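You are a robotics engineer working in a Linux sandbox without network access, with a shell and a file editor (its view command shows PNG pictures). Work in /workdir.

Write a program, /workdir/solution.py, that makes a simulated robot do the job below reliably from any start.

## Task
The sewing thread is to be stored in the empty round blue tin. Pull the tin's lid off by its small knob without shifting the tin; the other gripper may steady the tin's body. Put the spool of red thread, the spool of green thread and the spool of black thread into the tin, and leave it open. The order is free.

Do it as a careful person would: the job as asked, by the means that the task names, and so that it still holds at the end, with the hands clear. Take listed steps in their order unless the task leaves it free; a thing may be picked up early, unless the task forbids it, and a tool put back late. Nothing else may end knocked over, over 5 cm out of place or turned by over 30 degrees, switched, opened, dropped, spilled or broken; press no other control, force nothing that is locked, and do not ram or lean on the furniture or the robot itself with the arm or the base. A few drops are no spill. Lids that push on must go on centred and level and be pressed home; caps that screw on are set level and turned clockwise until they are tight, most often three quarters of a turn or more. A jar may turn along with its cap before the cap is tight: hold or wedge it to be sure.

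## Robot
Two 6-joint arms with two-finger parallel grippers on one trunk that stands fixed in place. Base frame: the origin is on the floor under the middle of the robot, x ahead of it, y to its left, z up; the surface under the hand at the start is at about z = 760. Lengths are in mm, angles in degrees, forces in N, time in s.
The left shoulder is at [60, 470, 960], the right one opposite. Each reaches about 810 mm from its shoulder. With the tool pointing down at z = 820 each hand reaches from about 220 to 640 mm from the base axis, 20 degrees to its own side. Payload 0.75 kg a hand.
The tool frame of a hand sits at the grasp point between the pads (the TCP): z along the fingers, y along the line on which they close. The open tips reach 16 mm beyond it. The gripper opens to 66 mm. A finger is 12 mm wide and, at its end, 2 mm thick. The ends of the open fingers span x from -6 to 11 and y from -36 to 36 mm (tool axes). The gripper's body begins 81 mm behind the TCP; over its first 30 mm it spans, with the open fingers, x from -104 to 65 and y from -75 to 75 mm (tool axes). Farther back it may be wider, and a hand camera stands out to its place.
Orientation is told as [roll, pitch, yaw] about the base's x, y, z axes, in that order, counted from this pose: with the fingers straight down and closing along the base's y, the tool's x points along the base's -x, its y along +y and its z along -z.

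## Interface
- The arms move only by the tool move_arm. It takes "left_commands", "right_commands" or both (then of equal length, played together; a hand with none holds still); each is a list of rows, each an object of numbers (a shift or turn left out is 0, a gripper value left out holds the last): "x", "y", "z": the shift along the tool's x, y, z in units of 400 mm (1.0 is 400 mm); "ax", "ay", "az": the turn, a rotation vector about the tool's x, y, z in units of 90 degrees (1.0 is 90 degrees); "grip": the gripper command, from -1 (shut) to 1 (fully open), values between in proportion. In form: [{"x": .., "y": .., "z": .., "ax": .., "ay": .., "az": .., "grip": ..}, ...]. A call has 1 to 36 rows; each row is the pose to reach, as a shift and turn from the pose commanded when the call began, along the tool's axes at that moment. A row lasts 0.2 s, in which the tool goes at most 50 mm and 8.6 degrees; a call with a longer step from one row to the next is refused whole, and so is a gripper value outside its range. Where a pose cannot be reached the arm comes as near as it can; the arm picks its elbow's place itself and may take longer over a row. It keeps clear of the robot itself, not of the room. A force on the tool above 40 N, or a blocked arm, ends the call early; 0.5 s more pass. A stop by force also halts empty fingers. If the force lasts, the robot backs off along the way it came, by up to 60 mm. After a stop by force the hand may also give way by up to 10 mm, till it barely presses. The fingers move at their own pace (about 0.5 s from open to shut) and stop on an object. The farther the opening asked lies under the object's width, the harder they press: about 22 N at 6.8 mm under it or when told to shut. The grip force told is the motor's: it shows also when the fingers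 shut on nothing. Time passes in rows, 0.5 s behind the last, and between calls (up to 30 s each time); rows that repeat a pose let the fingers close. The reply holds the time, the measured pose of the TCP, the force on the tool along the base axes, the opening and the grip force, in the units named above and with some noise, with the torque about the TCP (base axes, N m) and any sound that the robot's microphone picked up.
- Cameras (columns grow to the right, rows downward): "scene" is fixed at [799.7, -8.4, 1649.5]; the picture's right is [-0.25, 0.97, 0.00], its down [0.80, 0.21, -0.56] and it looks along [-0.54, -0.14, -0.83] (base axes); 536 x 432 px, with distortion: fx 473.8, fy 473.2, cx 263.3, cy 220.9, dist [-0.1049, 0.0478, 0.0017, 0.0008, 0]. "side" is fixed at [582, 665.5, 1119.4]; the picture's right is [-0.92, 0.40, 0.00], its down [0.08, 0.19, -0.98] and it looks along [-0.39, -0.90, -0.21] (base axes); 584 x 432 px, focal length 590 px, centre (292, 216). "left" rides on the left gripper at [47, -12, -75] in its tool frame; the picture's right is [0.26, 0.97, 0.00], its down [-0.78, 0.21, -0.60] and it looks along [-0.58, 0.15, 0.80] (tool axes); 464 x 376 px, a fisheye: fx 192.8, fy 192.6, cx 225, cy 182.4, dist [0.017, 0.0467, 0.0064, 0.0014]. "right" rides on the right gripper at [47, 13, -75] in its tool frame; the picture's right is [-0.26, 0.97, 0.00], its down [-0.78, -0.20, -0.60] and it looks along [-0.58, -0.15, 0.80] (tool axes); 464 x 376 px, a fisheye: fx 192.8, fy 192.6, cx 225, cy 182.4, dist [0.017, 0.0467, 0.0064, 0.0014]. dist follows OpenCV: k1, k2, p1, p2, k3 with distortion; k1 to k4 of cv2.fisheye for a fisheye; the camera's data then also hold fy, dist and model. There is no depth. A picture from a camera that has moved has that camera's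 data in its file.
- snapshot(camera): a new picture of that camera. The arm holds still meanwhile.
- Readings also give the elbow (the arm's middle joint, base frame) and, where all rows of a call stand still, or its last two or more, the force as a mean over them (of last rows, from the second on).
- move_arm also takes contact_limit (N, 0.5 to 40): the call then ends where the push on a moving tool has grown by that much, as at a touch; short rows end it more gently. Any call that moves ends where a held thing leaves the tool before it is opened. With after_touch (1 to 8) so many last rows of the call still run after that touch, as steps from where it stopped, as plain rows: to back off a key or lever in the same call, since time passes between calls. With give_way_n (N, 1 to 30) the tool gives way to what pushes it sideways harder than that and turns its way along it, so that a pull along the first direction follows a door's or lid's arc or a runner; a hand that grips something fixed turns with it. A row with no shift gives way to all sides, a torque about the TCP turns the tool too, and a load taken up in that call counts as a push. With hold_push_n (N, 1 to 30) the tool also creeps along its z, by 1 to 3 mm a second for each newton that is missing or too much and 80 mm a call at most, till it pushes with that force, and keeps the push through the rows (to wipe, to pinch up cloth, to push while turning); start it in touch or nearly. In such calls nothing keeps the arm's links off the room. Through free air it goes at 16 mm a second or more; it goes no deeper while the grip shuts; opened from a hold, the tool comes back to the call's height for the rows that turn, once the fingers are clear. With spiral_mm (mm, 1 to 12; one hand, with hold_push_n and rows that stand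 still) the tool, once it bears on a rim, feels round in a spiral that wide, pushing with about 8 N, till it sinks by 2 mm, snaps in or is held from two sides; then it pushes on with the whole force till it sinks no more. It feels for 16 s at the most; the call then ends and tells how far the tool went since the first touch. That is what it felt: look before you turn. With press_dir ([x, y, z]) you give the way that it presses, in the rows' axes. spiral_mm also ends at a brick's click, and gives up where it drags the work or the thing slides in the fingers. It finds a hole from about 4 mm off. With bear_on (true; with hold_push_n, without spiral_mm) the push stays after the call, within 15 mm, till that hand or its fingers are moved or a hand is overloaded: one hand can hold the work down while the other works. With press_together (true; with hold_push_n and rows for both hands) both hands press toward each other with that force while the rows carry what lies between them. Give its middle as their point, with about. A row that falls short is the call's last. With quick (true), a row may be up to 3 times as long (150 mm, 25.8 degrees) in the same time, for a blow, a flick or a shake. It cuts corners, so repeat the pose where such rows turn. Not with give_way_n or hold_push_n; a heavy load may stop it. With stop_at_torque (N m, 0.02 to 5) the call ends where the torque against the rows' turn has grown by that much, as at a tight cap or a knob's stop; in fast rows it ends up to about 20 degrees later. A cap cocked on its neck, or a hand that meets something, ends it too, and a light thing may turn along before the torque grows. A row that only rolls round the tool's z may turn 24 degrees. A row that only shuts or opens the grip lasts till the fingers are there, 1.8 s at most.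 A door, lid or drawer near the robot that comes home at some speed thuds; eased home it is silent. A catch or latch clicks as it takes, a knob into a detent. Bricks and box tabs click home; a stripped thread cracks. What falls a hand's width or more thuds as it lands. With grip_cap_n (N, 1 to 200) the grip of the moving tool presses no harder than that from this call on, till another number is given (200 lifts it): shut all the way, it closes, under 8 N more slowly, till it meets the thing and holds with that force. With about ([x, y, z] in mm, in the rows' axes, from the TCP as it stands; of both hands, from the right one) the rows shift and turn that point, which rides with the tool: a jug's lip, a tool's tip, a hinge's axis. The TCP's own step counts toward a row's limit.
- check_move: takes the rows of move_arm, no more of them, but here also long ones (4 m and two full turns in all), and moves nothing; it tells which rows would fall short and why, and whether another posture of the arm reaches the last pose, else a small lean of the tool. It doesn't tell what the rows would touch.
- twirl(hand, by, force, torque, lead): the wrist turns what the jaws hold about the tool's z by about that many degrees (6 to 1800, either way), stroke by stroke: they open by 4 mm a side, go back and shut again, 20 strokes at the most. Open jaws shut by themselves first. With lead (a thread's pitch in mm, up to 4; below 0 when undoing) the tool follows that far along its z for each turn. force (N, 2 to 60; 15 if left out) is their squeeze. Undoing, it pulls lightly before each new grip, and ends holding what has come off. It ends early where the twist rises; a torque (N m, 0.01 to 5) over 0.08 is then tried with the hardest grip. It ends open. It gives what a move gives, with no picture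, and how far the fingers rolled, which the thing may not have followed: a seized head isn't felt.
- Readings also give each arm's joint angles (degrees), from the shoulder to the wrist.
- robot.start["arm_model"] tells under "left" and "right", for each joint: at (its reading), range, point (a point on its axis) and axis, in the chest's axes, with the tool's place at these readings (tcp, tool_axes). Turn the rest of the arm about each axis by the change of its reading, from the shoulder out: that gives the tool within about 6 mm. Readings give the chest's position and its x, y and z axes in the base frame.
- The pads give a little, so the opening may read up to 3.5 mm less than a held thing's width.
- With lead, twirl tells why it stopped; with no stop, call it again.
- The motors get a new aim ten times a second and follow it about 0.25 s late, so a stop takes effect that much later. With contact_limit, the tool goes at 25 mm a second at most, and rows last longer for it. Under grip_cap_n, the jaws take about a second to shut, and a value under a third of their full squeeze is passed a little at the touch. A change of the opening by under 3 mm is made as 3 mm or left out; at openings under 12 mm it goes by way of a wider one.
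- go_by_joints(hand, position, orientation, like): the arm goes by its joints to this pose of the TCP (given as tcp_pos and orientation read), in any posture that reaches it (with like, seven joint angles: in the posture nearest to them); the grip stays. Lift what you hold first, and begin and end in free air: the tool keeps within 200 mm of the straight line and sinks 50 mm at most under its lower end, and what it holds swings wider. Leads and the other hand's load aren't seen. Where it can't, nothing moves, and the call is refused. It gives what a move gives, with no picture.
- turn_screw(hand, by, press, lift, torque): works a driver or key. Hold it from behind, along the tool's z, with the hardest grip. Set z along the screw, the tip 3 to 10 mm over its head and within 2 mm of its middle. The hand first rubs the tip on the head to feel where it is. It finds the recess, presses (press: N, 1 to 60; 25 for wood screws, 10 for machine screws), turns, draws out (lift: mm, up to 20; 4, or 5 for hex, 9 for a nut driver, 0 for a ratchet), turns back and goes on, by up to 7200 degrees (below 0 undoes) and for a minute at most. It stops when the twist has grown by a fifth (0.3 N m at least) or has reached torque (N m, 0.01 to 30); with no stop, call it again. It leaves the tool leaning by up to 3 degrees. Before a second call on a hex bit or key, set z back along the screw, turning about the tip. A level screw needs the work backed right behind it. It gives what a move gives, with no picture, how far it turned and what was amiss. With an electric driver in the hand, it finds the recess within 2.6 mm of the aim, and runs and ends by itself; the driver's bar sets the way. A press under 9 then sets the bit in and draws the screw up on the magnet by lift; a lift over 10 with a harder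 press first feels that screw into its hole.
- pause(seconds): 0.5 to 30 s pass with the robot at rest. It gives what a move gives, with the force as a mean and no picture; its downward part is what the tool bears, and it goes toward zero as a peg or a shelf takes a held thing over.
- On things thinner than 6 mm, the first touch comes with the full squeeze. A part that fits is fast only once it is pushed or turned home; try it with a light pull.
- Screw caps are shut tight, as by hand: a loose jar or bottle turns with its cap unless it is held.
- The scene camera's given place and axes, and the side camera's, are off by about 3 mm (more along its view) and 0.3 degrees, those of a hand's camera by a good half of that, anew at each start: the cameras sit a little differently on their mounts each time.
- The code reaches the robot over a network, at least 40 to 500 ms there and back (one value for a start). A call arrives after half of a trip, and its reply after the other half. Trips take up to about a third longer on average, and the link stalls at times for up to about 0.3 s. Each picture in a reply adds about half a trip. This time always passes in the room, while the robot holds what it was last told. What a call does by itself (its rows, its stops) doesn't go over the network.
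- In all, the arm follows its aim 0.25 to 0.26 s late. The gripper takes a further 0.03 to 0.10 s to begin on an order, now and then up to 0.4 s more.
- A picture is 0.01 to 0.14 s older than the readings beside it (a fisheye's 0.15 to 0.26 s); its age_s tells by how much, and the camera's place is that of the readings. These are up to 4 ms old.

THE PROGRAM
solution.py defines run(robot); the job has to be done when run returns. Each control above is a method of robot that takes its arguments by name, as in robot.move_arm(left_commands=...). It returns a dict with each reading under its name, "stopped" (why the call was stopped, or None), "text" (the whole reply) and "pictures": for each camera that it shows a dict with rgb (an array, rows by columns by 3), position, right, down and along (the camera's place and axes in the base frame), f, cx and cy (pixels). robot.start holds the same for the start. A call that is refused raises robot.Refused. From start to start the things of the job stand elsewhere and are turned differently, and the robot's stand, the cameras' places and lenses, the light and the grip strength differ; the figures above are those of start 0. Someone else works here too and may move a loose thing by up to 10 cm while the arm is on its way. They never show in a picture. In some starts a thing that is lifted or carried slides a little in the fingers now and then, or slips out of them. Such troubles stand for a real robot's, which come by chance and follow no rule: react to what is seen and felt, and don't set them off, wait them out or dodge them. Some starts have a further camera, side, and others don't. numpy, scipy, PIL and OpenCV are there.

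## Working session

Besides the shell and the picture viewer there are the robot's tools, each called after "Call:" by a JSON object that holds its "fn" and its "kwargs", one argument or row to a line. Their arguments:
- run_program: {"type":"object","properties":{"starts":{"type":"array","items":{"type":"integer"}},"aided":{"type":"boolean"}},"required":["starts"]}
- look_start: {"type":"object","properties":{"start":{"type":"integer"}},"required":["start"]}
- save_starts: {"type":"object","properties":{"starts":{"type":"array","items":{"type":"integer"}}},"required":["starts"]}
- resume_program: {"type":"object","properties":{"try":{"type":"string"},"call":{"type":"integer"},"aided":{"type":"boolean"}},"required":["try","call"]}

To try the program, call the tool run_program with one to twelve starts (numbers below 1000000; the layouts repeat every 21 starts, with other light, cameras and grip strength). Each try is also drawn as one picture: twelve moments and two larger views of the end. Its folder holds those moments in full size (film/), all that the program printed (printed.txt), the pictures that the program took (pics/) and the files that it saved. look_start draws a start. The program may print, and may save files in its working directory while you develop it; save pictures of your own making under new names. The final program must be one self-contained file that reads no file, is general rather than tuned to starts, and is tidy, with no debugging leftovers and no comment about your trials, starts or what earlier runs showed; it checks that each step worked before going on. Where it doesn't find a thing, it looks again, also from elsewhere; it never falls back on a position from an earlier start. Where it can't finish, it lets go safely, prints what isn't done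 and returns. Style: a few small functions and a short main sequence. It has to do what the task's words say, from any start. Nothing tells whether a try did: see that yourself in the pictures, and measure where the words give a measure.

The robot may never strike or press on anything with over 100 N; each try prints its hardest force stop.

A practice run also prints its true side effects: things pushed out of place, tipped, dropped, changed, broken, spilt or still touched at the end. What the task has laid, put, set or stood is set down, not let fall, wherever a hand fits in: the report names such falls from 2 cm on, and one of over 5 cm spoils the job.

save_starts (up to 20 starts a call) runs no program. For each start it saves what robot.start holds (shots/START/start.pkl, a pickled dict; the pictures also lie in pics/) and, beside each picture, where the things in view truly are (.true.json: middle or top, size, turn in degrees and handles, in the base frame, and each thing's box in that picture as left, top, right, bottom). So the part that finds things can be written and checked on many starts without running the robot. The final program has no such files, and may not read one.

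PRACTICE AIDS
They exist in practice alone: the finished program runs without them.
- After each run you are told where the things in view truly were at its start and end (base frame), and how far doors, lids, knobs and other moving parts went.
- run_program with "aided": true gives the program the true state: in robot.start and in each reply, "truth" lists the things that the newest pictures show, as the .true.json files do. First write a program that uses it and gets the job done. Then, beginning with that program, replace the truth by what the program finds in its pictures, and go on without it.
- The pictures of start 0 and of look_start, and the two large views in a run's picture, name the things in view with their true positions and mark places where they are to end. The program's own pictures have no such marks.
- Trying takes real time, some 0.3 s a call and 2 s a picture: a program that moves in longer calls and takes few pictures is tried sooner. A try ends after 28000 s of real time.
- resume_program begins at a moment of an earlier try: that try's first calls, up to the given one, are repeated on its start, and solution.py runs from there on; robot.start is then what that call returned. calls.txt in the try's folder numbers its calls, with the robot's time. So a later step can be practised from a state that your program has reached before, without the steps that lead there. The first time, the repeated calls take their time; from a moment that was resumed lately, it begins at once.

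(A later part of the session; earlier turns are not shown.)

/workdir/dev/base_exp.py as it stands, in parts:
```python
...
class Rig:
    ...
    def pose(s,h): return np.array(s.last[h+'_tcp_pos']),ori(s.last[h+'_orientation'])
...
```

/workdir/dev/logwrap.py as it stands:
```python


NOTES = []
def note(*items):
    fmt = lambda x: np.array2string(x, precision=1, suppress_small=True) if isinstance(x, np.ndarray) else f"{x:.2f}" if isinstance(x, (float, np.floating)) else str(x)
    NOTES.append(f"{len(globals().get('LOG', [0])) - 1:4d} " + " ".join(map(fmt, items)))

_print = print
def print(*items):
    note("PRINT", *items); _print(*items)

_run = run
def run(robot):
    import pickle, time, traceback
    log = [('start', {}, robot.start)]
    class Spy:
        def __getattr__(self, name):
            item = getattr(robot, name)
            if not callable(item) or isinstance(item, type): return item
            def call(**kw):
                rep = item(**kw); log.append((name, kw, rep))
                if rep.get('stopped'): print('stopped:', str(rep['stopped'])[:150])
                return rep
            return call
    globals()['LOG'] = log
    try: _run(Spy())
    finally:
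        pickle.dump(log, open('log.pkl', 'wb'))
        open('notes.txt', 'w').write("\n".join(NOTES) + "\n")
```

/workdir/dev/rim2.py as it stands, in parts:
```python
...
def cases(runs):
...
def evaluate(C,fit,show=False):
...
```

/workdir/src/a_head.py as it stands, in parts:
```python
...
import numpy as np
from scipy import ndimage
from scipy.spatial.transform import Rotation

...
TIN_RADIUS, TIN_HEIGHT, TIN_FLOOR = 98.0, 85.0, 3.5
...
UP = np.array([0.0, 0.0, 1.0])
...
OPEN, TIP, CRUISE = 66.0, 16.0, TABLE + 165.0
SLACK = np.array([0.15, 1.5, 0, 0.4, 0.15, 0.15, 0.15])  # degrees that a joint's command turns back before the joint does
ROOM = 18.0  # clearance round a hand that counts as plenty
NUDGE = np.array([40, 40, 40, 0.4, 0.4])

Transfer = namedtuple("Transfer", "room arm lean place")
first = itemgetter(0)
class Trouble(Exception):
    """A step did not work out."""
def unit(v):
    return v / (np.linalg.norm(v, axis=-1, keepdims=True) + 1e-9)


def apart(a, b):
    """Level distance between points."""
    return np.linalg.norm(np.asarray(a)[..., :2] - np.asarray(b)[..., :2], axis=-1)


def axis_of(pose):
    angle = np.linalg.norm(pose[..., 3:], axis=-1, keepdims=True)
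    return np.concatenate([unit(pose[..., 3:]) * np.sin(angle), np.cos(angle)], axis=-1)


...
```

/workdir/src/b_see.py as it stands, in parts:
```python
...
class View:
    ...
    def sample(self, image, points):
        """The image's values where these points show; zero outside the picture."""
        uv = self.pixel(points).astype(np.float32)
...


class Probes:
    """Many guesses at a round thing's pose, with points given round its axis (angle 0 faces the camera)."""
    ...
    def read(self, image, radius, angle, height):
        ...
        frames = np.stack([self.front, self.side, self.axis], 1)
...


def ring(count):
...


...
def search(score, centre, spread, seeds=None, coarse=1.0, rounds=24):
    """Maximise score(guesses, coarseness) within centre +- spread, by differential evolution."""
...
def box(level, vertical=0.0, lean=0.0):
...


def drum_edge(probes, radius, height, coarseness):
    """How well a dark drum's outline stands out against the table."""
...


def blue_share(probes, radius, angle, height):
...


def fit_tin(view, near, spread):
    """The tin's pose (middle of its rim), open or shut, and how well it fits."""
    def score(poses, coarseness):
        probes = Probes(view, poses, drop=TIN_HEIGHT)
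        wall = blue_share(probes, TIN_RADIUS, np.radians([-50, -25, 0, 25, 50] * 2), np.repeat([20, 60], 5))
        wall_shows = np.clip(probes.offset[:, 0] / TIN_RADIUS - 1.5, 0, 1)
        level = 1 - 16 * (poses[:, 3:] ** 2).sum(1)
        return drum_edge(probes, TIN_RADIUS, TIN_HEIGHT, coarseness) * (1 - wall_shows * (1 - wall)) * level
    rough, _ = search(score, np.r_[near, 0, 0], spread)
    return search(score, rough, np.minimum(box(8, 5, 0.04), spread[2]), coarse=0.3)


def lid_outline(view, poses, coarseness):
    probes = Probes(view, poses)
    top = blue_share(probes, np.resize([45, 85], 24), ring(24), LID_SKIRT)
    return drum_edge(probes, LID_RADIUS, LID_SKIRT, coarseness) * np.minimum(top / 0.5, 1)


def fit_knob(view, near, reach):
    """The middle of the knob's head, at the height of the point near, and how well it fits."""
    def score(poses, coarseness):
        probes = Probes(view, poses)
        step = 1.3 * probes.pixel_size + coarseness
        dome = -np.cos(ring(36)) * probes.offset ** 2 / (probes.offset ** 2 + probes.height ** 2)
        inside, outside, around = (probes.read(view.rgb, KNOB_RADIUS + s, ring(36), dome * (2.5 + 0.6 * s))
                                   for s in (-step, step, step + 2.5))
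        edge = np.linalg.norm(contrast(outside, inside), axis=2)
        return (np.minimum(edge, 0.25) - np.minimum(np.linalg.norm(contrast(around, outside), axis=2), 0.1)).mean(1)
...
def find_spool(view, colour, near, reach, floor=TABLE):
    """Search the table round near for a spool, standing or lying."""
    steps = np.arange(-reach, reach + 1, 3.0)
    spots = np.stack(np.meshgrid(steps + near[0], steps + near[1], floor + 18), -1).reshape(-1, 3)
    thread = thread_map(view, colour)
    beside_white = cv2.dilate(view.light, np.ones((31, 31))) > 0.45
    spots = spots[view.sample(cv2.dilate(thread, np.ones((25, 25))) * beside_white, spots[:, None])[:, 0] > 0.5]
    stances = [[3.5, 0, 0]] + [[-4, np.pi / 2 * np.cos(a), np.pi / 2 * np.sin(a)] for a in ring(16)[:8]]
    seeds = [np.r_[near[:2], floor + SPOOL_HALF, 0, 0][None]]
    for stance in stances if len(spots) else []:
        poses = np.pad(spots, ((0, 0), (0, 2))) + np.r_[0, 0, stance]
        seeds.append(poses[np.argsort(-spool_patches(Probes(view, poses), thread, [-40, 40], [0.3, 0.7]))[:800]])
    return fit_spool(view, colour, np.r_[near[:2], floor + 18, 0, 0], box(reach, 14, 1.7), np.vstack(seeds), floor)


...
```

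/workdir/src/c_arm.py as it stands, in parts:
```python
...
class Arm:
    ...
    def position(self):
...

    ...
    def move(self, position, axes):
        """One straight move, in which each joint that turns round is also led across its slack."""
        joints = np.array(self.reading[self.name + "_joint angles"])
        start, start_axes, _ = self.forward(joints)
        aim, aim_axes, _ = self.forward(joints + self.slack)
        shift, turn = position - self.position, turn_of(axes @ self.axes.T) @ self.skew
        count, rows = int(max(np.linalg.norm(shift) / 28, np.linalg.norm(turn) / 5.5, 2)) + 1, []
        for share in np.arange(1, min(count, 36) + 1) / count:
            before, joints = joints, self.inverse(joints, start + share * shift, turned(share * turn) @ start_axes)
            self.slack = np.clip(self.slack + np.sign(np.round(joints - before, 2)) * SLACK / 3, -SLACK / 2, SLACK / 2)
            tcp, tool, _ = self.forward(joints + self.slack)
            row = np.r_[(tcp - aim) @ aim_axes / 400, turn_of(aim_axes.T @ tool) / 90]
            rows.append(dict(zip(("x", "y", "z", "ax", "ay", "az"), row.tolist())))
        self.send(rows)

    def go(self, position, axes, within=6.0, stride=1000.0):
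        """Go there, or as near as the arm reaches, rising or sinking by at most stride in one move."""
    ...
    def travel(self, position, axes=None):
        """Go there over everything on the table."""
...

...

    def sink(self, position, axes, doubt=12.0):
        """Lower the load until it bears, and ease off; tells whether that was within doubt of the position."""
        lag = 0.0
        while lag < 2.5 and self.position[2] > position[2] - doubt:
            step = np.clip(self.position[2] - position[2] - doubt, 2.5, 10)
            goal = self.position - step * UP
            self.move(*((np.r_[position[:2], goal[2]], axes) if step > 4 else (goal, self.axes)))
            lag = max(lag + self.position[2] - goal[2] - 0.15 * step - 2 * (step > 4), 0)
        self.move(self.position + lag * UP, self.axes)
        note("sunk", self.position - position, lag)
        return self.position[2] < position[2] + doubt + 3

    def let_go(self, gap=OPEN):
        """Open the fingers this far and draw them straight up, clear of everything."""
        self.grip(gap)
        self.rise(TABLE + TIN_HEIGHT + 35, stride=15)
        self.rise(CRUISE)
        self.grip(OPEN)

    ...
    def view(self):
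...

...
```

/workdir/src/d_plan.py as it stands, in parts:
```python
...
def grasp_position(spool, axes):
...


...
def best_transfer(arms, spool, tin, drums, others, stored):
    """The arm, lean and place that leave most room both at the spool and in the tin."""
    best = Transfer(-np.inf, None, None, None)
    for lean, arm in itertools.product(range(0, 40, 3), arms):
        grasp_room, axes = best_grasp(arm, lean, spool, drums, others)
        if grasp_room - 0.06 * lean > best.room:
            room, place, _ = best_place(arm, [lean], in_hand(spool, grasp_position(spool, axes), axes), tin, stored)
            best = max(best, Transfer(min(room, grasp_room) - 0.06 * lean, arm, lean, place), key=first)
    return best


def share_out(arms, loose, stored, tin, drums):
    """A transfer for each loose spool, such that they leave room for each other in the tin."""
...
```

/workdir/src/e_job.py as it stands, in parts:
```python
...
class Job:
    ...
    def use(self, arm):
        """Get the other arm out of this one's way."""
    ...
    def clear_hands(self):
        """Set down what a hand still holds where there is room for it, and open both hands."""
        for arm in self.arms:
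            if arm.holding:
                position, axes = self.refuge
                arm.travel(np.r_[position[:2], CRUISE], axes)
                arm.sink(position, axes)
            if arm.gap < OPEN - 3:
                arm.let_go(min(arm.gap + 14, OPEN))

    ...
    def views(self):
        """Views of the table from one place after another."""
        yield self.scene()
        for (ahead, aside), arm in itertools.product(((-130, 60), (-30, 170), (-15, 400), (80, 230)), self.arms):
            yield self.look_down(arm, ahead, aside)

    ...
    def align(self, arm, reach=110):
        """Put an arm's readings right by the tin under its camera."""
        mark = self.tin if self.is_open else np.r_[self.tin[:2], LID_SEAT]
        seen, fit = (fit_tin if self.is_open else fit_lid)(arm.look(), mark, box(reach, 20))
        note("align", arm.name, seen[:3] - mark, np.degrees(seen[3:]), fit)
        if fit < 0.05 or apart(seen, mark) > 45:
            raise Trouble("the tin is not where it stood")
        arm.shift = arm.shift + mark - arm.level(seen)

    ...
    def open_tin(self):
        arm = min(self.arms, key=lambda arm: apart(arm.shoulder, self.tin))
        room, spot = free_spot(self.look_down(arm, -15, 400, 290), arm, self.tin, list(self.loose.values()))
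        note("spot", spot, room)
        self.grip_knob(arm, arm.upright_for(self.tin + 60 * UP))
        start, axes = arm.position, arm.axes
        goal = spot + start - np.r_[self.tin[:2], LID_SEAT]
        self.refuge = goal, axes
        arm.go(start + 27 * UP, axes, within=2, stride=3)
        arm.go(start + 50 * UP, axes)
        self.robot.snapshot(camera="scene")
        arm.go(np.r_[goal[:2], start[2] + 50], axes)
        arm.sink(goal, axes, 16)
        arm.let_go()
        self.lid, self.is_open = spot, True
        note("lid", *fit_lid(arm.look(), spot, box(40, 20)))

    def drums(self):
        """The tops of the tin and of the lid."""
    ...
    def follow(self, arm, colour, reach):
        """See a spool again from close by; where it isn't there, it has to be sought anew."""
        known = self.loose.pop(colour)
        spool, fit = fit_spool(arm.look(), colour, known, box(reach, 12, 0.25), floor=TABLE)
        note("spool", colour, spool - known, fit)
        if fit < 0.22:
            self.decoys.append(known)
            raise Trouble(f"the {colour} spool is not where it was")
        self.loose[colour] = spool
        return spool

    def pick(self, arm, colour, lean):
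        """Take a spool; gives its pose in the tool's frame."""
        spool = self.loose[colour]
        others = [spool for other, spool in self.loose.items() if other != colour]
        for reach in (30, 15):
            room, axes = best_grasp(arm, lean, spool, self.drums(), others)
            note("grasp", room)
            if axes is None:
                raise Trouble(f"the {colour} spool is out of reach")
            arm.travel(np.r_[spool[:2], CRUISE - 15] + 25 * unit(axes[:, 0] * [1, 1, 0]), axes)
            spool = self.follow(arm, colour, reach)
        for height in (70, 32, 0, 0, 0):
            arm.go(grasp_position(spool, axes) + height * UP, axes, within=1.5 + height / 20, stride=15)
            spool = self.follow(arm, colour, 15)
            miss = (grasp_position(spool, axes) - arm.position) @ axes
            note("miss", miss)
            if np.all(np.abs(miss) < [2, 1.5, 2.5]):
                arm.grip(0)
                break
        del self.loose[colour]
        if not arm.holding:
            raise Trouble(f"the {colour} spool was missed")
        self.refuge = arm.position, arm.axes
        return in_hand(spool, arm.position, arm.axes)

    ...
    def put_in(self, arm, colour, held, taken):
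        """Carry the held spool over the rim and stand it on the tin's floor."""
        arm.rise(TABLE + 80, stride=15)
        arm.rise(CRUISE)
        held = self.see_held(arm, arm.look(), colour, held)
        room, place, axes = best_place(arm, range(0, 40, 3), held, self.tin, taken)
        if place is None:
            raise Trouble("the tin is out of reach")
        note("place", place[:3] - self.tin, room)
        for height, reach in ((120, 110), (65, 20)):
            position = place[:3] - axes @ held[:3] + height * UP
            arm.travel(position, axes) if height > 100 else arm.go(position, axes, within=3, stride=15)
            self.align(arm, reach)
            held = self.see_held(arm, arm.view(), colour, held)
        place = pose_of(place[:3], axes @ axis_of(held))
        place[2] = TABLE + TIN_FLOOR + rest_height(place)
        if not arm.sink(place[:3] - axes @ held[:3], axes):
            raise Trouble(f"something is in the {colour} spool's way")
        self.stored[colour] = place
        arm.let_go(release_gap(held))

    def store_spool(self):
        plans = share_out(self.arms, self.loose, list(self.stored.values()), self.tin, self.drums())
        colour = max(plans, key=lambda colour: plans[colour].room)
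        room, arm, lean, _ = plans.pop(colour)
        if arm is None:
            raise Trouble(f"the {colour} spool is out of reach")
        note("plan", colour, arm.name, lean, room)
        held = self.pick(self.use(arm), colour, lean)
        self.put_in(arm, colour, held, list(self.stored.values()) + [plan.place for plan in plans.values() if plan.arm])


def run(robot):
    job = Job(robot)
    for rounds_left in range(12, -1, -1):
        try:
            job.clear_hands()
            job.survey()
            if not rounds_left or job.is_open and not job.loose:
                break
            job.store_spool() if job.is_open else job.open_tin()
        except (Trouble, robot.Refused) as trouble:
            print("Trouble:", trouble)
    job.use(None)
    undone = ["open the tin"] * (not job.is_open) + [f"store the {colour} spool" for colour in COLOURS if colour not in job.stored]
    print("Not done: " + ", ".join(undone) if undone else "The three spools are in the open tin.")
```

View /workdir/dev/t.png

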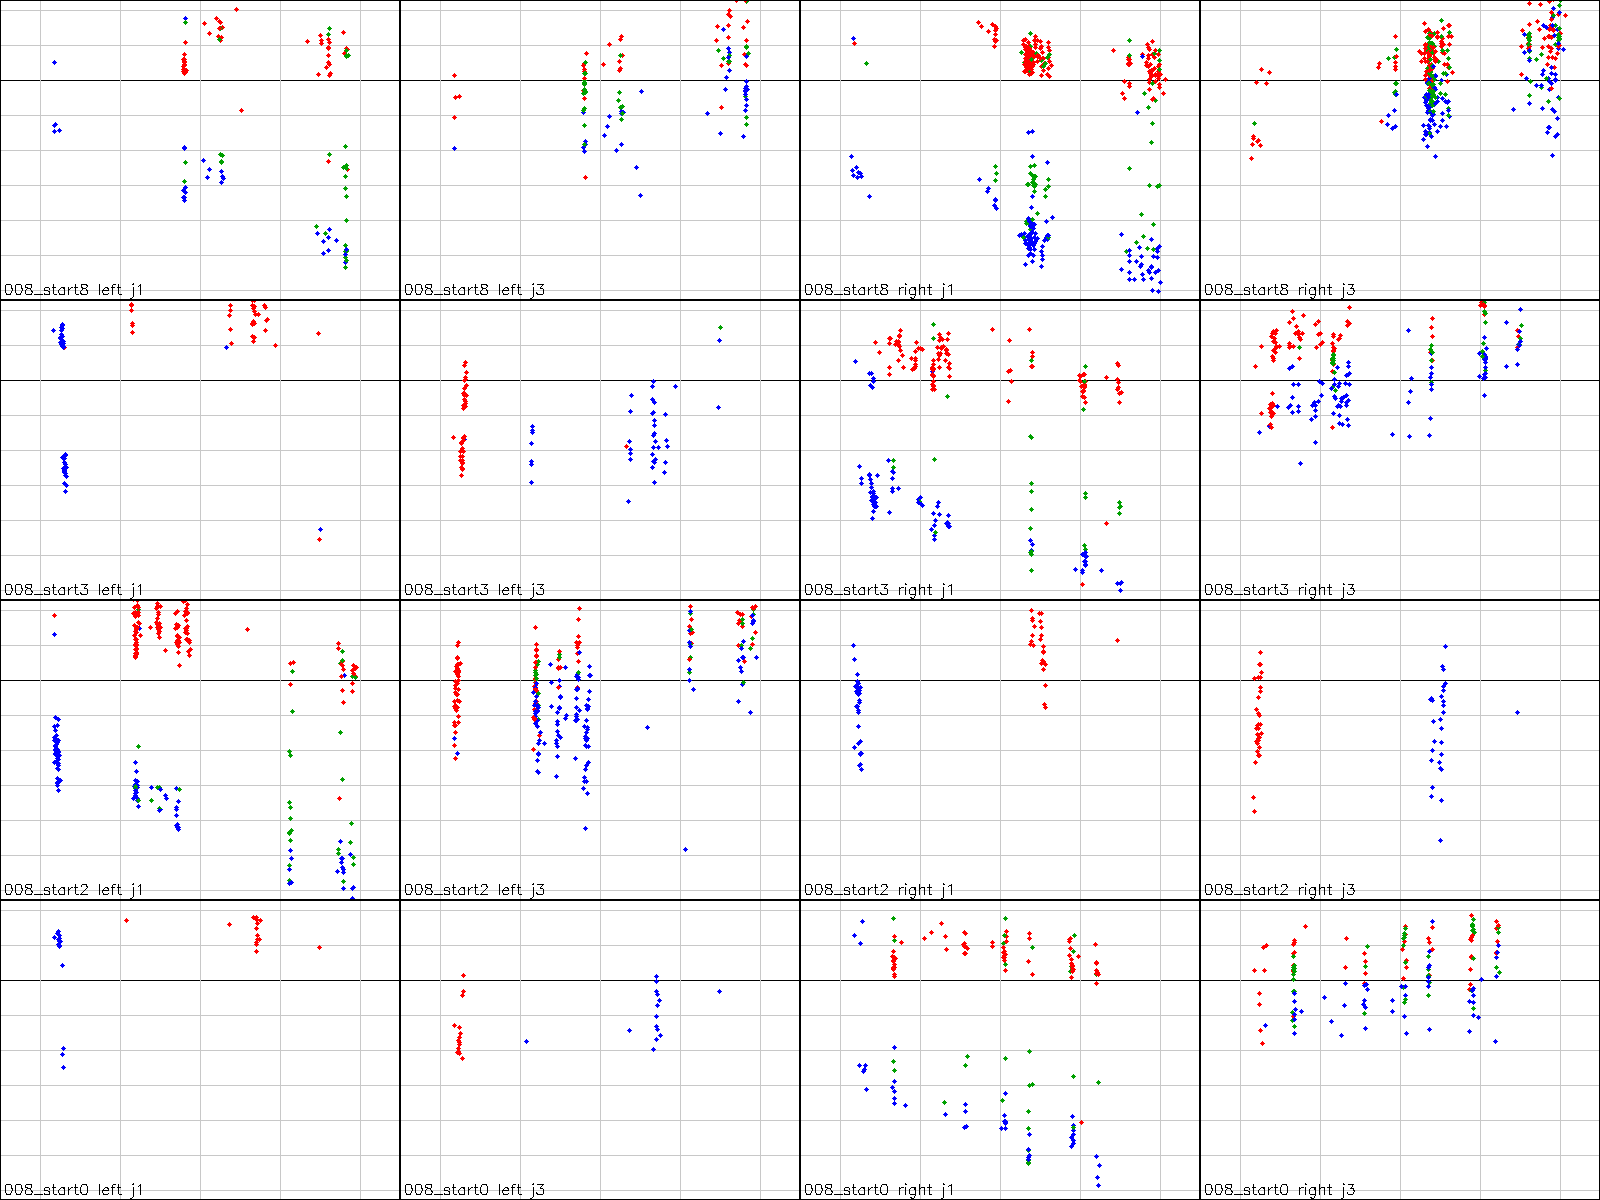

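```bash
cd /workdir; python3 - <<'E'
s=open('src/a_head.py').read()
s=s.replace("from scipy import ndimage\n","from scipy import ndimage, optimize\n")
s=s.replace("SLACK = np.array([0.15, 1.5, 0, 0.4, 0.15, 0.15, 0.15])  # degrees that a joint's command turns back before the joint does",
"SLACK = np.array([0.15, 0.85, 0, 0.5, 0.15, 0.15, 0.15])  # degrees that a joint's command turns back before the joint does\nSLACK_PER_MM = np.array([0, 0.0025, 0, 0, 0, 0, 0])  # the shoulder's friction grows with the reach")
open('src/a_head.py','w').write(s)

s=open('src/b_see.py').read()
a=s.index("def fit_tin("); b=s.index("def lid_outline(")
s=s[:a]+'''def fit_tin(view, near, spread):
    """The tin's pose (middle of its rim), open or shut, and how well it fits."""
    def score(poses, coarseness):
        probes = Probes(view, poses, drop=TIN_HEIGHT)
        wall = blue_share(probes, TIN_RADIUS, np.radians([-50, -25, 0, 25, 50] * 2), np.repeat([20, 60], 5))
        wall_shows = np.clip(probes.offset[:, 0] / TIN_RADIUS - 1.5, 0, 1)
        return drum_edge(probes, TIN_RADIUS, TIN_HEIGHT, coarseness) * (1 - wall_shows * (1 - wall))
    return search(score, np.r_[near, 0, 0], spread)


def fit_rim(view, near, spread):
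    """The open tin's pose as seen from just above, fitted finely to the edge of its rim, and how well it fits."""
    rough, fit = fit_tin(view, near, spread)
    spokes = np.c_[np.cos(ring(120)), np.sin(ring(120)), np.zeros(120)]
    points = rough[:3] + spokes[:, None] * (TIN_RADIUS + np.arange(-6, 6, 0.25))[:, None]
    light = view.sample(view.light, points)
    slope = ndimage.gaussian_filter1d(light, 2, axis=1, order=1)
    rays = (points[np.arange(120), slope.argmax(1)] - view.position)[(slope.max(1) > 0.02) & (light.min(1) > 0.08)]

    def misfit(pose):
        middle, axis = pose[:3] - view.position, axis_of(pose)
        radii = np.linalg.norm(rays * (middle @ axis / (rays @ axis))[:, None] - middle, axis=1)
        return np.r_[np.arctan((radii - TIN_RADIUS + 1) / 0.7), (pose - rough) / [30, 30, 30, 0.025, 0.025]]
    return optimize.least_squares(misfit, rough, x_scale=NUDGE).x, fit


'''+s[b:]
s=s.replace("""    spots = spots[view.sample(cv2.dilate(thread, np.ones((25, 25))) * beside_white, spots[:, None])[:, 0] > 0.5]
""","""    likely = view.sample(cv2.dilate(thread, np.ones((25, 25))) * beside_white, spots[:, None])[:, 0] > 0.5
    spots = spots[likely & (apart(spots, near) < reach)]
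""")
open('src/b_see.py','w').write(s)

s=open('src/c_arm.py').read()
s=s.replace("""            self.slack = np.clip(self.slack + np.sign(np.round(joints - before, 2)) * SLACK / 3, -SLACK / 2, SLACK / 2)
""","""            band = SLACK + SLACK_PER_MM * apart(self.position + share * shift, self.shoulder)
            self.slack = np.clip(self.slack + np.sign(np.round(joints - before, 2)) * band / 3, -band, 0)
""")
a=s.index("    def sink(self"); b=s.index("    def let_go(self")
s=s[:a]+'''    def sink(self, position, axes, doubt):
        """Lower the load until it bears, and ease off; tells whether that was within doubt of the position."""
        lag, height = 0.0, self.position[2] - position[2]
        while height > -doubt and lag < (2.5 if height < doubt + 3 else 15):
            step = np.clip(height - doubt, 2.5, 10)
            goal = self.position - step * UP
            self.move(*((np.r_[position[:2], goal[2]], axes) if height > doubt + 8 else (goal, self.axes)))
            lag, height = max(lag + self.position[2] - goal[2] - 0.2 * step, 0), self.position[2] - position[2]
        self.move(self.position + lag * UP, self.axes)
        note("sunk", self.position - position, lag)
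        return height < doubt + 10

'''+s[b:]
open('src/c_arm.py','w').write(s)

s=open('src/e_job.py').read()
s=s.replace("arm.sink(position, axes)\n","arm.sink(position, axes, 10)\n")
s=s.replace("((-130, 60), (-30, 170), (-15, 400), (80, 230))","((-130, 190), (-130, 40), (-15, 400), (60, 230))")
s=s.replace("(fit_tin if self.is_open else fit_lid)","(fit_rim if self.is_open else fit_lid)")
s=s.replace("if fit < 0.22:","if fit < 0.12:")
s=s.replace("arm.sink(goal, axes, 16)","arm.sink(goal, axes, 12)")
s=s.replace("if not arm.sink(place[:3] - axes @ held[:3], axes):","if not arm.sink(place[:3] - axes @ held[:3], axes, 4):")
a=s.index("    def pick(self"); b=s.index("            spool = self.follow(arm, colour, 15)\n")
s=s[:a]+'''    def pick(self, arm, colour, taken):
        """Take a spool; gives its pose in the tool's frame."""
        spool = self.loose[colour]
        others = [spool for other, spool in self.loose.items() if other != colour]
        for reach in (30, 15):
            room, _, axes, _ = best_transfer([arm], spool, self.tin, self.drums(), others, taken)
            if axes is None:
                del self.loose[colour]
                raise Trouble(f"the {colour} spool is out of reach")
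            note("grasp", room, np.degrees(np.arccos(-axes[2, 2])))
            arm.travel(np.r_[spool[:2], CRUISE - 15] + 55 * unit(axes[:, 0] * [1, 1, 0]), axes)
            spool = self.follow(arm, colour, reach)
        arm.go(grasp_position(spool, axes) + 85 * UP, axes, within=4)
        for height in (32, 0, 0, 0):
            arm.go(grasp_position(spool, axes) + height * UP, axes, within=1.5 + height / 20, stride=15)
'''+s[b:]
a=s.index("    def store_spool(self"); b=s.index("def run(")
s=s[:a]+'''    def store_spool(self):
        plans = share_out(self.arms, self.loose, list(self.stored.values()), self.tin, self.drums())
        colour = max(plans, key=lambda colour: plans[colour].room)
        room, arm, axes, _ = plans.pop(colour)
        if arm is None:
            self.decoys.append(self.loose.pop(colour))
            raise Trouble(f"the {colour} spool is out of reach")
        note("plan", colour, arm.name, room)
        taken = list(self.stored.values()) + [plan.place for plan in plans.values() if plan.arm]
        self.put_in(arm, colour, self.pick(self.use(arm), colour, taken), taken)


'''+s[b:]
open('src/e_job.py','w').write(s)
s=open('src/d_plan.py').read()
s=s.replace("Transfer(min(room, grasp_room) - 0.06 * lean, arm, lean, place)","Transfer(min(room, grasp_room) - 0.06 * lean, arm, axes, place)").replace("The arm, lean and place that","The arm, grasp and place that")
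open('src/d_plan.py','w').write(s)
s=open('src/a_head.py').read()
s=s.replace('"room arm lean place"','"room arm axes place"')
open('src/a_head.py','w').write(s)
E
cd dev; cat > rim7.py <<'E'
from rim2 import *
C=cases(sys.argv[1:])
print(len(C))
print(*evaluate(C,lambda v,t:fit_rim(v,t,box(110,20))))
print(*evaluate(C,lambda v,t:fit_rim(v,t,box(20,20))))
print(*evaluate(C,lambda v,t:fit_rim(v,t,box(45,10))))
E
python3 rim7.py 007_start0 007_start8 008_start0 008_start2 008_start3 008_start8; python3 plan1.py 'range(21)' 2>&1 | tail -25
```

```text
28
mean [ 1.3 -0.2 -0.1  3.5] rms [2.4 1.  0.8 4.2] max [6.3 2.2 2.1 8.4] fit 0.15 min 0.05
mean [ 1.1 -0.1 -0.1  3.3] rms [2.2 1.  0.8 4. ] max [6.3 2.1 2.1 8.4] fit 0.15 min 0.06
mean [ 1.2 -0.2 -0.1  3.3] rms [2.1 1.  0.8 4. ] max [6.4 2.2 2.1 8.3] fit 0.15 min 0.06
Traceback (most recent call last):
  File "/workdir/dev/plan1.py", line 7, in <module>
    print(s,tin[:2].astype(int),*[f"| {p.arm.name[0]} l{p.lean} {p.room+.06*p.lean-.04*(apart(p.place,tin)-67):.0f} {(p.place[:2]-tin[:2]).round().astype(int)}" for p in P.values()],'%.0fs'%(time.time()-t0),flush=True)
                                                        ^^^^^^
AttributeError: 'Transfer' object has no attribute 'lean'
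```

```bash
cd /workdir; ls; ls src dev runs; cat dev/build.sh; cat src/a_head.py src/b_see.py
```

```text
dev
pics
runs
shots
solution.py
src
start0
dev:
a.txt
an10.py
an11.py
an12.py
an6.py
an7.py
an8.py
an9.py
b.txt
base_exp.py
build.sh
cam.py
ev.py
held.py
kin.py
kn1.py
lidfit.py
logwrap.py
pics.py
plan0.py
plan1.py
plan2.py
replay.py
rim1.py
rim2.py
rim3.py
rim4.py
rim5.py
rim6.py
rim7.py
scene_a.png
scene_b.png
sheet.py
sheet_right.png
sheet_side.png
slack.py
sp1.py
sp2.py
sp3.py
sp4.py
summ.py
t.png
t1.py
t2.png
t2.py
tile.py
tips0.py
tips1.py
tips2.py
tl.py
tq.py
tq2.py

runs:
003_start0
004_start0
005_start0
006_start1
006_start14
006_start16
006_start18
006_start4
006_start8
007_start0
007_start8
008_start0
008_start2
008_start3
008_start8

src:
a_head.py
b_see.py
c_arm.py
d_plan.py
e_job.py
cd /workdir && cat src/*.py dev/logwrap.py > solution.py && python3 -c "import ast;ast.parse(open('solution.py').read())" && wc -l solution.py
"""Open the blue tin by its knob, lay the lid aside and stand the three thread spools in the tin."""
import itertools
from collections import namedtuple
from operator import itemgetter

import cv2
import numpy as np
from scipy import ndimage, optimize
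from scipy.spatial.transform import Rotation

# Lengths are in mm. A pose of a round thing is (x, y, z, lean x, lean y): a point on its axis,
# and the way that axis leans from the vertical, in radians.
TABLE = 760.0
TIN_RADIUS, TIN_HEIGHT, TIN_FLOOR = 98.0, 85.0, 3.5
LID_RADIUS, LID_SKIRT, LID_SEAT = 101.0, 12.0, TABLE + 71.0
KNOB_RADIUS, KNOB_HEIGHT = 10.0, 29.5
FLANGE_RADIUS, THREAD_RADIUS = 14.0, 12.2
SPOOL_HALF, FLANGE_FOOT, THREAD_HALF = 21.5, 17.5, 14.5
COLOURS = ("red", "green", "black")

UP = np.array([0.0, 0.0, 1.0])
TOOL_DOWN = np.diag([-1.0, 1.0, -1.0])
OPEN, TIP, CRUISE = 66.0, 16.0, TABLE + 165.0
SLACK = np.array([0.15, 0.85, 0, 0.5, 0.15, 0.15, 0.15])  # degrees that a joint's command turns back before the joint does
SLACK_PER_MM = np.array([0, 0.0025, 0, 0, 0, 0, 0])  # the shoulder's friction grows with the reach
ROOM = 18.0  # clearance round a hand that counts as plenty
NUDGE = np.array([40, 40, 40, 0.4, 0.4])

Transfer = namedtuple("Transfer", "room arm axes place")
first = itemgetter(0)


class Trouble(Exception):
    """A step did not work out."""


def unit(v):
    return v / (np.linalg.norm(v, axis=-1, keepdims=True) + 1e-9)


def apart(a, b):
    """Level distance between points."""
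    return np.linalg.norm(np.asarray(a)[..., :2] - np.asarray(b)[..., :2], axis=-1)


def axis_of(pose):
    angle = np.linalg.norm(pose[..., 3:], axis=-1, keepdims=True)
    return np.concatenate([unit(pose[..., 3:]) * np.sin(angle), np.cos(angle)], axis=-1)


def pose_of(point, axis):
    return np.r_[point, unit(axis[:2]) * np.arccos(np.clip(axis[2], -1, 1))]


# ---------------------------------------------------------------- seeing

class View:
    """A picture with its camera model."""

    def __init__(self, picture):
        self.position = np.array(picture["position"], float)
        self.axes = np.array([picture["right"], picture["down"], picture["along"]], float)
        self.focal = np.array([picture["f"], picture.get("fy", picture["f"])])
        self.centre = np.array([picture["cx"], picture["cy"]])
        self.dist = np.array(picture.get("dist", np.zeros(5)), float)
        self.fisheye = picture.get("model") == "fisheye"
        rgb = cv2.GaussianBlur(picture["rgb"].astype(np.float32), (0, 0), 0.6)
        light = rgb.min(axis=2)
        white = np.median(rgb[light >= np.percentile(light, 88)], axis=0)
        self.rgb = rgb / white
        self.light = self.rgb.min(axis=2)
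        self.blue = np.log((self.rgb[..., 2] + 0.08) / (self.rgb[..., 0] + 0.08))

    def pixel(self, points):
        q = (points - self.position) @ self.axes.T
        if self.fisheye:
            r = np.hypot(q[..., 0], q[..., 1]) + 1e-9
            angle = np.arctan2(r, q[..., 2])
            bent = angle * np.polyval(np.r_[self.dist[3::-1], 1], angle ** 2)
            return q[..., :2] * (bent / r)[..., None] * self.focal + self.centre
        k1, k2, p1, p2, k3 = self.dist
        x, y = np.moveaxis(q[..., :2] / np.maximum(q[..., 2:], 1), -1, 0)
        r2 = x * x + y * y
        gain = np.polyval([k3, k2, k1, 1], np.minimum(r2, 1))
        return np.stack([x * gain + 2 * p1 * x * y + p2 * (r2 + 2 * x * x),
                         y * gain + 2 * p2 * x * y + p1 * (r2 + 2 * y * y)], -1) * self.focal + self.centre

    def sample(self, image, points):
        """The image's values where these points show; zero outside the picture."""
        uv = self.pixel(points).astype(np.float32)
        return np.concatenate([cv2.remap(image, uv[i:i + 30000], None, cv2.INTER_LINEAR) for i in range(0, len(uv), 30000)])


class Probes:
    """Many guesses at a round thing's pose, with points given round its axis (angle 0 faces the camera)."""

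    def __init__(self, view, poses, drop=0.0):
        axis = axis_of(poses)
        self.view, self.origin = view, poses[:, :3] - drop * axis
        sight = view.position - self.origin
        height = (sight * axis).sum(1, keepdims=True)
        across = sight - height * axis
        self.axis, self.front = axis * np.where(height < 0, -1, 1), unit(across)
        self.side = np.cross(self.axis, self.front)
        self.height, self.offset = np.abs(height), np.linalg.norm(across, axis=1, keepdims=True) + 1e-6
        self.pixel_size = np.linalg.norm(sight, axis=1, keepdims=True) / view.focal[0]

    def read(self, image, radius, angle, height):
        radius, angle, height, _ = np.broadcast_arrays(radius, angle, height, self.height)
        local = np.stack([radius * np.cos(angle), radius * np.sin(angle), height], -1)
        frames = np.stack([self.front, self.side, self.axis], 1)
        return self.view.sample(image, self.origin[:, None] + local @ frames)


def ring(count):
    return np.linspace(-np.pi, np.pi, count, endpoint=False)


def contrast(bright, dark):
    return (bright - dark) / (bright + dark + 0.3)


def search(score, centre, spread, seeds=None, coarse=1.0, rounds=24):
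    """Maximise score(guesses, coarseness) within centre +- spread, by differential evolution."""
    random = np.random.default_rng(0)
    guesses = centre + spread * random.uniform(-1, 1, (3000, len(centre))) if seeds is None else seeds
    for coarseness in coarse * np.linspace(1, 0, rounds) ** 3:
        values = score(guesses, coarseness)
        best = guesses[np.argsort(-values)[:24]]
        a, b, c = best[random.integers(len(best), size=(3, 200))]
        bred = a + 0.7 * (b - c) + 0.1 * coarseness * np.minimum(spread, NUDGE[:len(centre)]) * random.normal(size=a.shape)
        guesses = np.vstack([best, np.clip(bred, centre - spread, centre + spread)])
    return best[0], values.max()


def box(level, vertical=0.0, lean=0.0):
    return np.array([level, level, vertical, lean, lean], float)


def drum_edge(probes, radius, height, coarseness):
    """How well a dark drum's outline stands out against the table."""
    angle, step = ring(72), 1.2 * probes.pixel_size + 14 * coarseness
    level = np.where(probes.offset * np.cos(angle) > radius, 0, height)
    outside, inside = (probes.read(probes.view.light, radius + s, angle, level) for s in (step, -step))
    return np.clip(contrast(outside, inside), 0, 0.45 - 0.25 * coarseness).mean(1)


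def blue_share(probes, radius, angle, height):
    return np.clip((probes.read(probes.view.blue, radius, angle, height) - 0.15) / 0.2, 0, 1).mean(1)


def fit_tin(view, near, spread):
    """The tin's pose (middle of its rim), open or shut, and how well it fits."""
    def score(poses, coarseness):
        probes = Probes(view, poses, drop=TIN_HEIGHT)
        wall = blue_share(probes, TIN_RADIUS, np.radians([-50, -25, 0, 25, 50] * 2), np.repeat([20, 60], 5))
        wall_shows = np.clip(probes.offset[:, 0] / TIN_RADIUS - 1.5, 0, 1)
        return drum_edge(probes, TIN_RADIUS, TIN_HEIGHT, coarseness) * (1 - wall_shows * (1 - wall))
    return search(score, np.r_[near, 0, 0], spread)


def fit_rim(view, near, spread):
    """The open tin's pose as seen from just above, fitted finely to the edge of its rim, and how well it fits."""
    rough, fit = fit_tin(view, near, spread)
    spokes = np.c_[np.cos(ring(120)), np.sin(ring(120)), np.zeros(120)]
    points = rough[:3] + spokes[:, None] * (TIN_RADIUS + np.arange(-6, 6, 0.25))[:, None]
    light = view.sample(view.light, points)
    slope = ndimage.gaussian_filter1d(light, 2, axis=1, order=1)
    rays = (points[np.arange(120), slope.argmax(1)] - view.position)[(slope.max(1) > 0.02) & (light.min(1) > 0.08)]

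    def misfit(pose):
        middle, axis = pose[:3] - view.position, axis_of(pose)
        radii = np.linalg.norm(rays * (middle @ axis / (rays @ axis))[:, None] - middle, axis=1)
        return np.r_[np.arctan((radii - TIN_RADIUS + 1) / 0.7), (pose - rough) / [30, 30, 30, 0.025, 0.025]]
    return optimize.least_squares(misfit, rough, x_scale=NUDGE).x, fit


def lid_outline(view, poses, coarseness):
    probes = Probes(view, poses)
    top = blue_share(probes, np.resize([45, 85], 24), ring(24), LID_SKIRT)
    return drum_edge(probes, LID_RADIUS, LID_SKIRT, coarseness) * np.minimum(top / 0.5, 1)


def fit_knob(view, near, reach):
    """The middle of the knob's head, at the height of the point near, and how well it fits."""
    def score(poses, coarseness):
        probes = Probes(view, poses)
        step = 1.3 * probes.pixel_size + coarseness
        dome = -np.cos(ring(36)) * probes.offset ** 2 / (probes.offset ** 2 + probes.height ** 2)
        inside, outside, around = (probes.read(view.rgb, KNOB_RADIUS + s, ring(36), dome * (2.5 + 0.6 * s))
                                   for s in (-step, step, step + 2.5))
        edge = np.linalg.norm(contrast(outside, inside), axis=2)
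        return (np.minimum(edge, 0.25) - np.minimum(np.linalg.norm(contrast(around, outside), axis=2), 0.1)).mean(1)
    pose, value = search(score, np.r_[near, 0, 0], box(reach), rounds=12)
    return pose[:3], value


def fit_lid(view, near, spread):
    """The lid's pose (middle of its lower edge), from its outline and its knob, and how well both fit."""
    rough, _ = search(lambda *guess: lid_outline(view, *guess), np.r_[near, 0, 0], spread)
    knob, knob_fit = fit_knob(view, rough[:3] + KNOB_HEIGHT * axis_of(rough), 22)

    def poses(guesses):
        leans = np.pad(guesses[:, 1:], ((0, 0), (3, 0)))
        return leans + np.pad(knob + guesses[:, :1] * unit(knob - view.position) - KNOB_HEIGHT * axis_of(leans), ((0, 0), (0, 2)))
    best, fit = search(lambda guesses, coarseness: lid_outline(view, poses(guesses), coarseness),
                       np.r_[0, rough[3:]], np.array([25, 0.2, 0.2]), coarse=0.3)
    return poses(best[None])[0], min(fit, knob_fit)


def thread_map(view, colour):
    """How much each pixel looks like thread of this colour, from 0 to 1."""
    red, green, blue = np.moveaxis(view.rgb / (view.rgb.sum(axis=2, keepdims=True) + 0.3), -1, 0)
    redness, greenness = red - np.maximum(green, blue), green - np.maximum(red, blue)
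    tint = {"red": (redness - 0.04) / 0.06, "green": (greenness - 0.015) / 0.025,
            "black": np.minimum.reduce([(0.08 - redness) / 0.04, (0.035 - greenness) / 0.02, (0.11 - blue + red) / 0.04])}
    return np.clip(np.minimum(tint[colour], (0.7 - view.light) / 0.15), 0, 1)


def thread_top(probes, angle):
    """The height up to which the thread shows under the near flange."""
    overhang = np.sqrt(FLANGE_RADIUS ** 2 - (THREAD_RADIUS * np.sin(angle)) ** 2) - THREAD_RADIUS * np.cos(angle)
    hidden = overhang * np.maximum(probes.height - FLANGE_FOOT, 0) / np.maximum(probes.offset - FLANGE_RADIUS, 1)
    return np.clip(FLANGE_FOOT - hidden, -THREAD_HALF, THREAD_HALF)


def spool_patches(probes, thread, angles, shares):
    """How well a band of thread lies between two white flanges."""
    angle, share = (np.ravel(grid) for grid in np.meshgrid(np.radians(angles), shares))
    height = share * (thread_top(probes, angle) + THREAD_HALF) - THREAD_HALF
    band = probes.read(probes.view.light, THREAD_RADIUS, angle, height).mean(1)
    face = probes.read(probes.view.light, 9, ring(2 * len(angles)), SPOOL_HALF).min(1)
    return probes.read(thread, THREAD_RADIUS, angle, height).mean(1) * np.clip(contrast(face, band) / 0.15, 0, 1)


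def spool_edges(probes, coarseness):
    """How well the edges of a spool's thread, hole and near flange stand out."""
    step = 0.9 * probes.pixel_size + 2 * coarseness
    sine = probes.offset / np.hypot(probes.offset, probes.height)
    cosine = np.sqrt(1 - sine ** 2)

    def edge(radius, angle, height, outward, upward, image=probes.view.light):
        return contrast(*(probes.read(image, np.maximum(radius + s * outward, 0), angle, height + s * upward)
                          for s in (step, -step)))
    arc = np.radians(np.linspace(-54, 54, 9))
    graze = np.arccos(np.minimum(THREAD_RADIUS / probes.offset, 1)) * np.repeat([-1, 1], 4)
    rungs = np.tile([0.1, 0.3, 0.5, 0.7], 2) * (thread_top(probes, graze) + THREAD_HALF) - THREAD_HALF
    foot = edge(THREAD_RADIUS, arc, -THREAD_HALF, cosine, -sine)
    collar = edge(FLANGE_RADIUS, arc, FLANGE_FOOT, -cosine, sine)
    flanks = edge(THREAD_RADIUS, graze, rungs, 1, 0)
    hole = edge(3.4, ring(10), SPOOL_HALF, 1, 0)
    brim = np.linalg.norm(edge(FLANGE_RADIUS, np.radians(np.linspace(90, 270, 11)), SPOOL_HALF, 1, 0, probes.view.rgb), axis=2)
    parts = [np.clip(part, -0.1, cap).mean(1) for part, cap in ((foot, 0.4), (collar, 0.4), (flanks, 0.4), (hole, 0.25), (brim, 0.12))]
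    return np.sum(parts, axis=0) / 2 + np.min(parts[:3], axis=0)


def rest_height(poses):
    """How high a spool's middle lies over its lowest point."""
    upright = np.abs(axis_of(poses)[..., 2])
    return SPOOL_HALF * upright + FLANGE_RADIUS * np.sqrt(1 - upright ** 2)


def fit_spool(view, colour, centre, spread, seeds=None, floor=None):
    """A spool's pose (its middle) and how well it fits; with floor, it stands or lies at about that height."""
    thread = thread_map(view, colour)

    def score(poses, coarseness):
        probes = Probes(view, poses)
        value = spool_edges(probes, coarseness) * spool_patches(probes, thread, [-45, 0, 45], [0.25, 0.5, 0.75])
        if floor is None:
            return value
        lean = np.linalg.norm(poses[:, 3:], axis=1)
        height = np.where(lean < np.pi / 4, SPOOL_HALF, FLANGE_RADIUS)
        return value / (1 + ((poses[:, 2] - floor - height) / 30) ** 2 + np.sin(2 * lean) ** 2)
    return search(score, centre, spread, seeds, rounds=30)


def find_spool(view, colour, near, reach, floor=TABLE):
    """Search the table round near for a spool, standing or lying."""
    steps = np.arange(-reach, reach + 1, 3.0)
    spots = np.stack(np.meshgrid(steps + near[0], steps + near[1], floor + 18), -1).reshape(-1, 3)
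    thread = thread_map(view, colour)
    beside_white = cv2.dilate(view.light, np.ones((31, 31))) > 0.45
    likely = view.sample(cv2.dilate(thread, np.ones((25, 25))) * beside_white, spots[:, None])[:, 0] > 0.5
    spots = spots[likely & (apart(spots, near) < reach)]
    stances = [[3.5, 0, 0]] + [[-4, np.pi / 2 * np.cos(a), np.pi / 2 * np.sin(a)] for a in ring(16)[:8]]
    seeds = [np.r_[near[:2], floor + SPOOL_HALF, 0, 0][None]]
    for stance in stances if len(spots) else []:
        poses = np.pad(spots, ((0, 0), (0, 2))) + np.r_[0, 0, stance]
        seeds.append(poses[np.argsort(-spool_patches(Probes(view, poses), thread, [-40, 40], [0.3, 0.7]))[:800]])
    return fit_spool(view, colour, np.r_[near[:2], floor + 18, 0, 0], box(reach, 14, 1.7), np.vstack(seeds), floor)


def on_floor(view, spool):
    """The pose of a spool seen from afar, slid along the line of sight to rest on the table."""
    sight = spool[:3] - view.position
    return np.r_[spool[:3] + sight * (TABLE + rest_height(spool) - spool[2]) / sight[2], spool[3:]]


def finger_outline(gap):
    """Points along the edges of the fingers' ends (tool frame), and points just beyond them."""
    points, beyond = [], []
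    for side in (1, -1):
        edges = (([5.2, 2.3, TIP], [3.9, 7.6, -18], [1, 0, 0.2]),
                 ([-5.2, 0.25, TIP], [10.4, 0, 0], [0, -1, 0]),
                 ([-5.2, 0.25, TIP], [-7.5, 2.2, -24], [-0.5, -1, 0]))
        for start, run, outward in edges:
            edge = (np.add(start, [0, gap / 2, 0]) + np.outer(np.linspace(0.12, 0.88, 8), run)) * [1, side, 1]
            points.append(edge)
            beyond.append(edge + np.multiply(outward, [1, side, 1]))
    return np.array(points), np.array(beyond)


def fit_mount(view, gap):
    """Where a hand's camera sits as against the fingers, from a view given in the tool's frame."""
    points, beyond = finger_outline(gap)
    uv = view.pixel(points)
    along = unit(uv[:, -1:] - uv[:, :1])
    outward = view.pixel(beyond) - uv
    outward = unit(outward - along * (outward * along).sum(-1, keepdims=True)).reshape(-1, 2)
    bright = view.rgb.max(axis=2)

    def edges(shifts, coarseness):
        uv, step = view.pixel(points.reshape(-1, 3) - shifts[:, None]), (1.2 + 2 * coarseness) * outward
        outside, inside = (cv2.remap(bright, (uv + s).astype(np.float32), None, cv2.INTER_LINEAR) for s in (step, -step))
        return (outside - inside).reshape(len(shifts), len(points), -1).mean(2)
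    shift, _ = search(lambda *guess: edges(*guess).mean(1), np.array([-3.0, 0, 0]), np.array([7.0, 6, 8]), rounds=16)
    return view.position + shift, edges(shift[None], 0).min()


def table_map(view):
    """Where the picture shows bare, pale table; soft shadows don't count."""
    shade = cv2.GaussianBlur(np.log(view.rgb + 0.1), (0, 0), 1.0)
    rough = cv2.morphologyEx(shade, cv2.MORPH_GRADIENT, np.ones((3, 3))).max(axis=2)
    return ((view.light > 0.35) & (np.abs(view.blue) < 0.2) & (rough < 0.1)).astype(np.float32)
```

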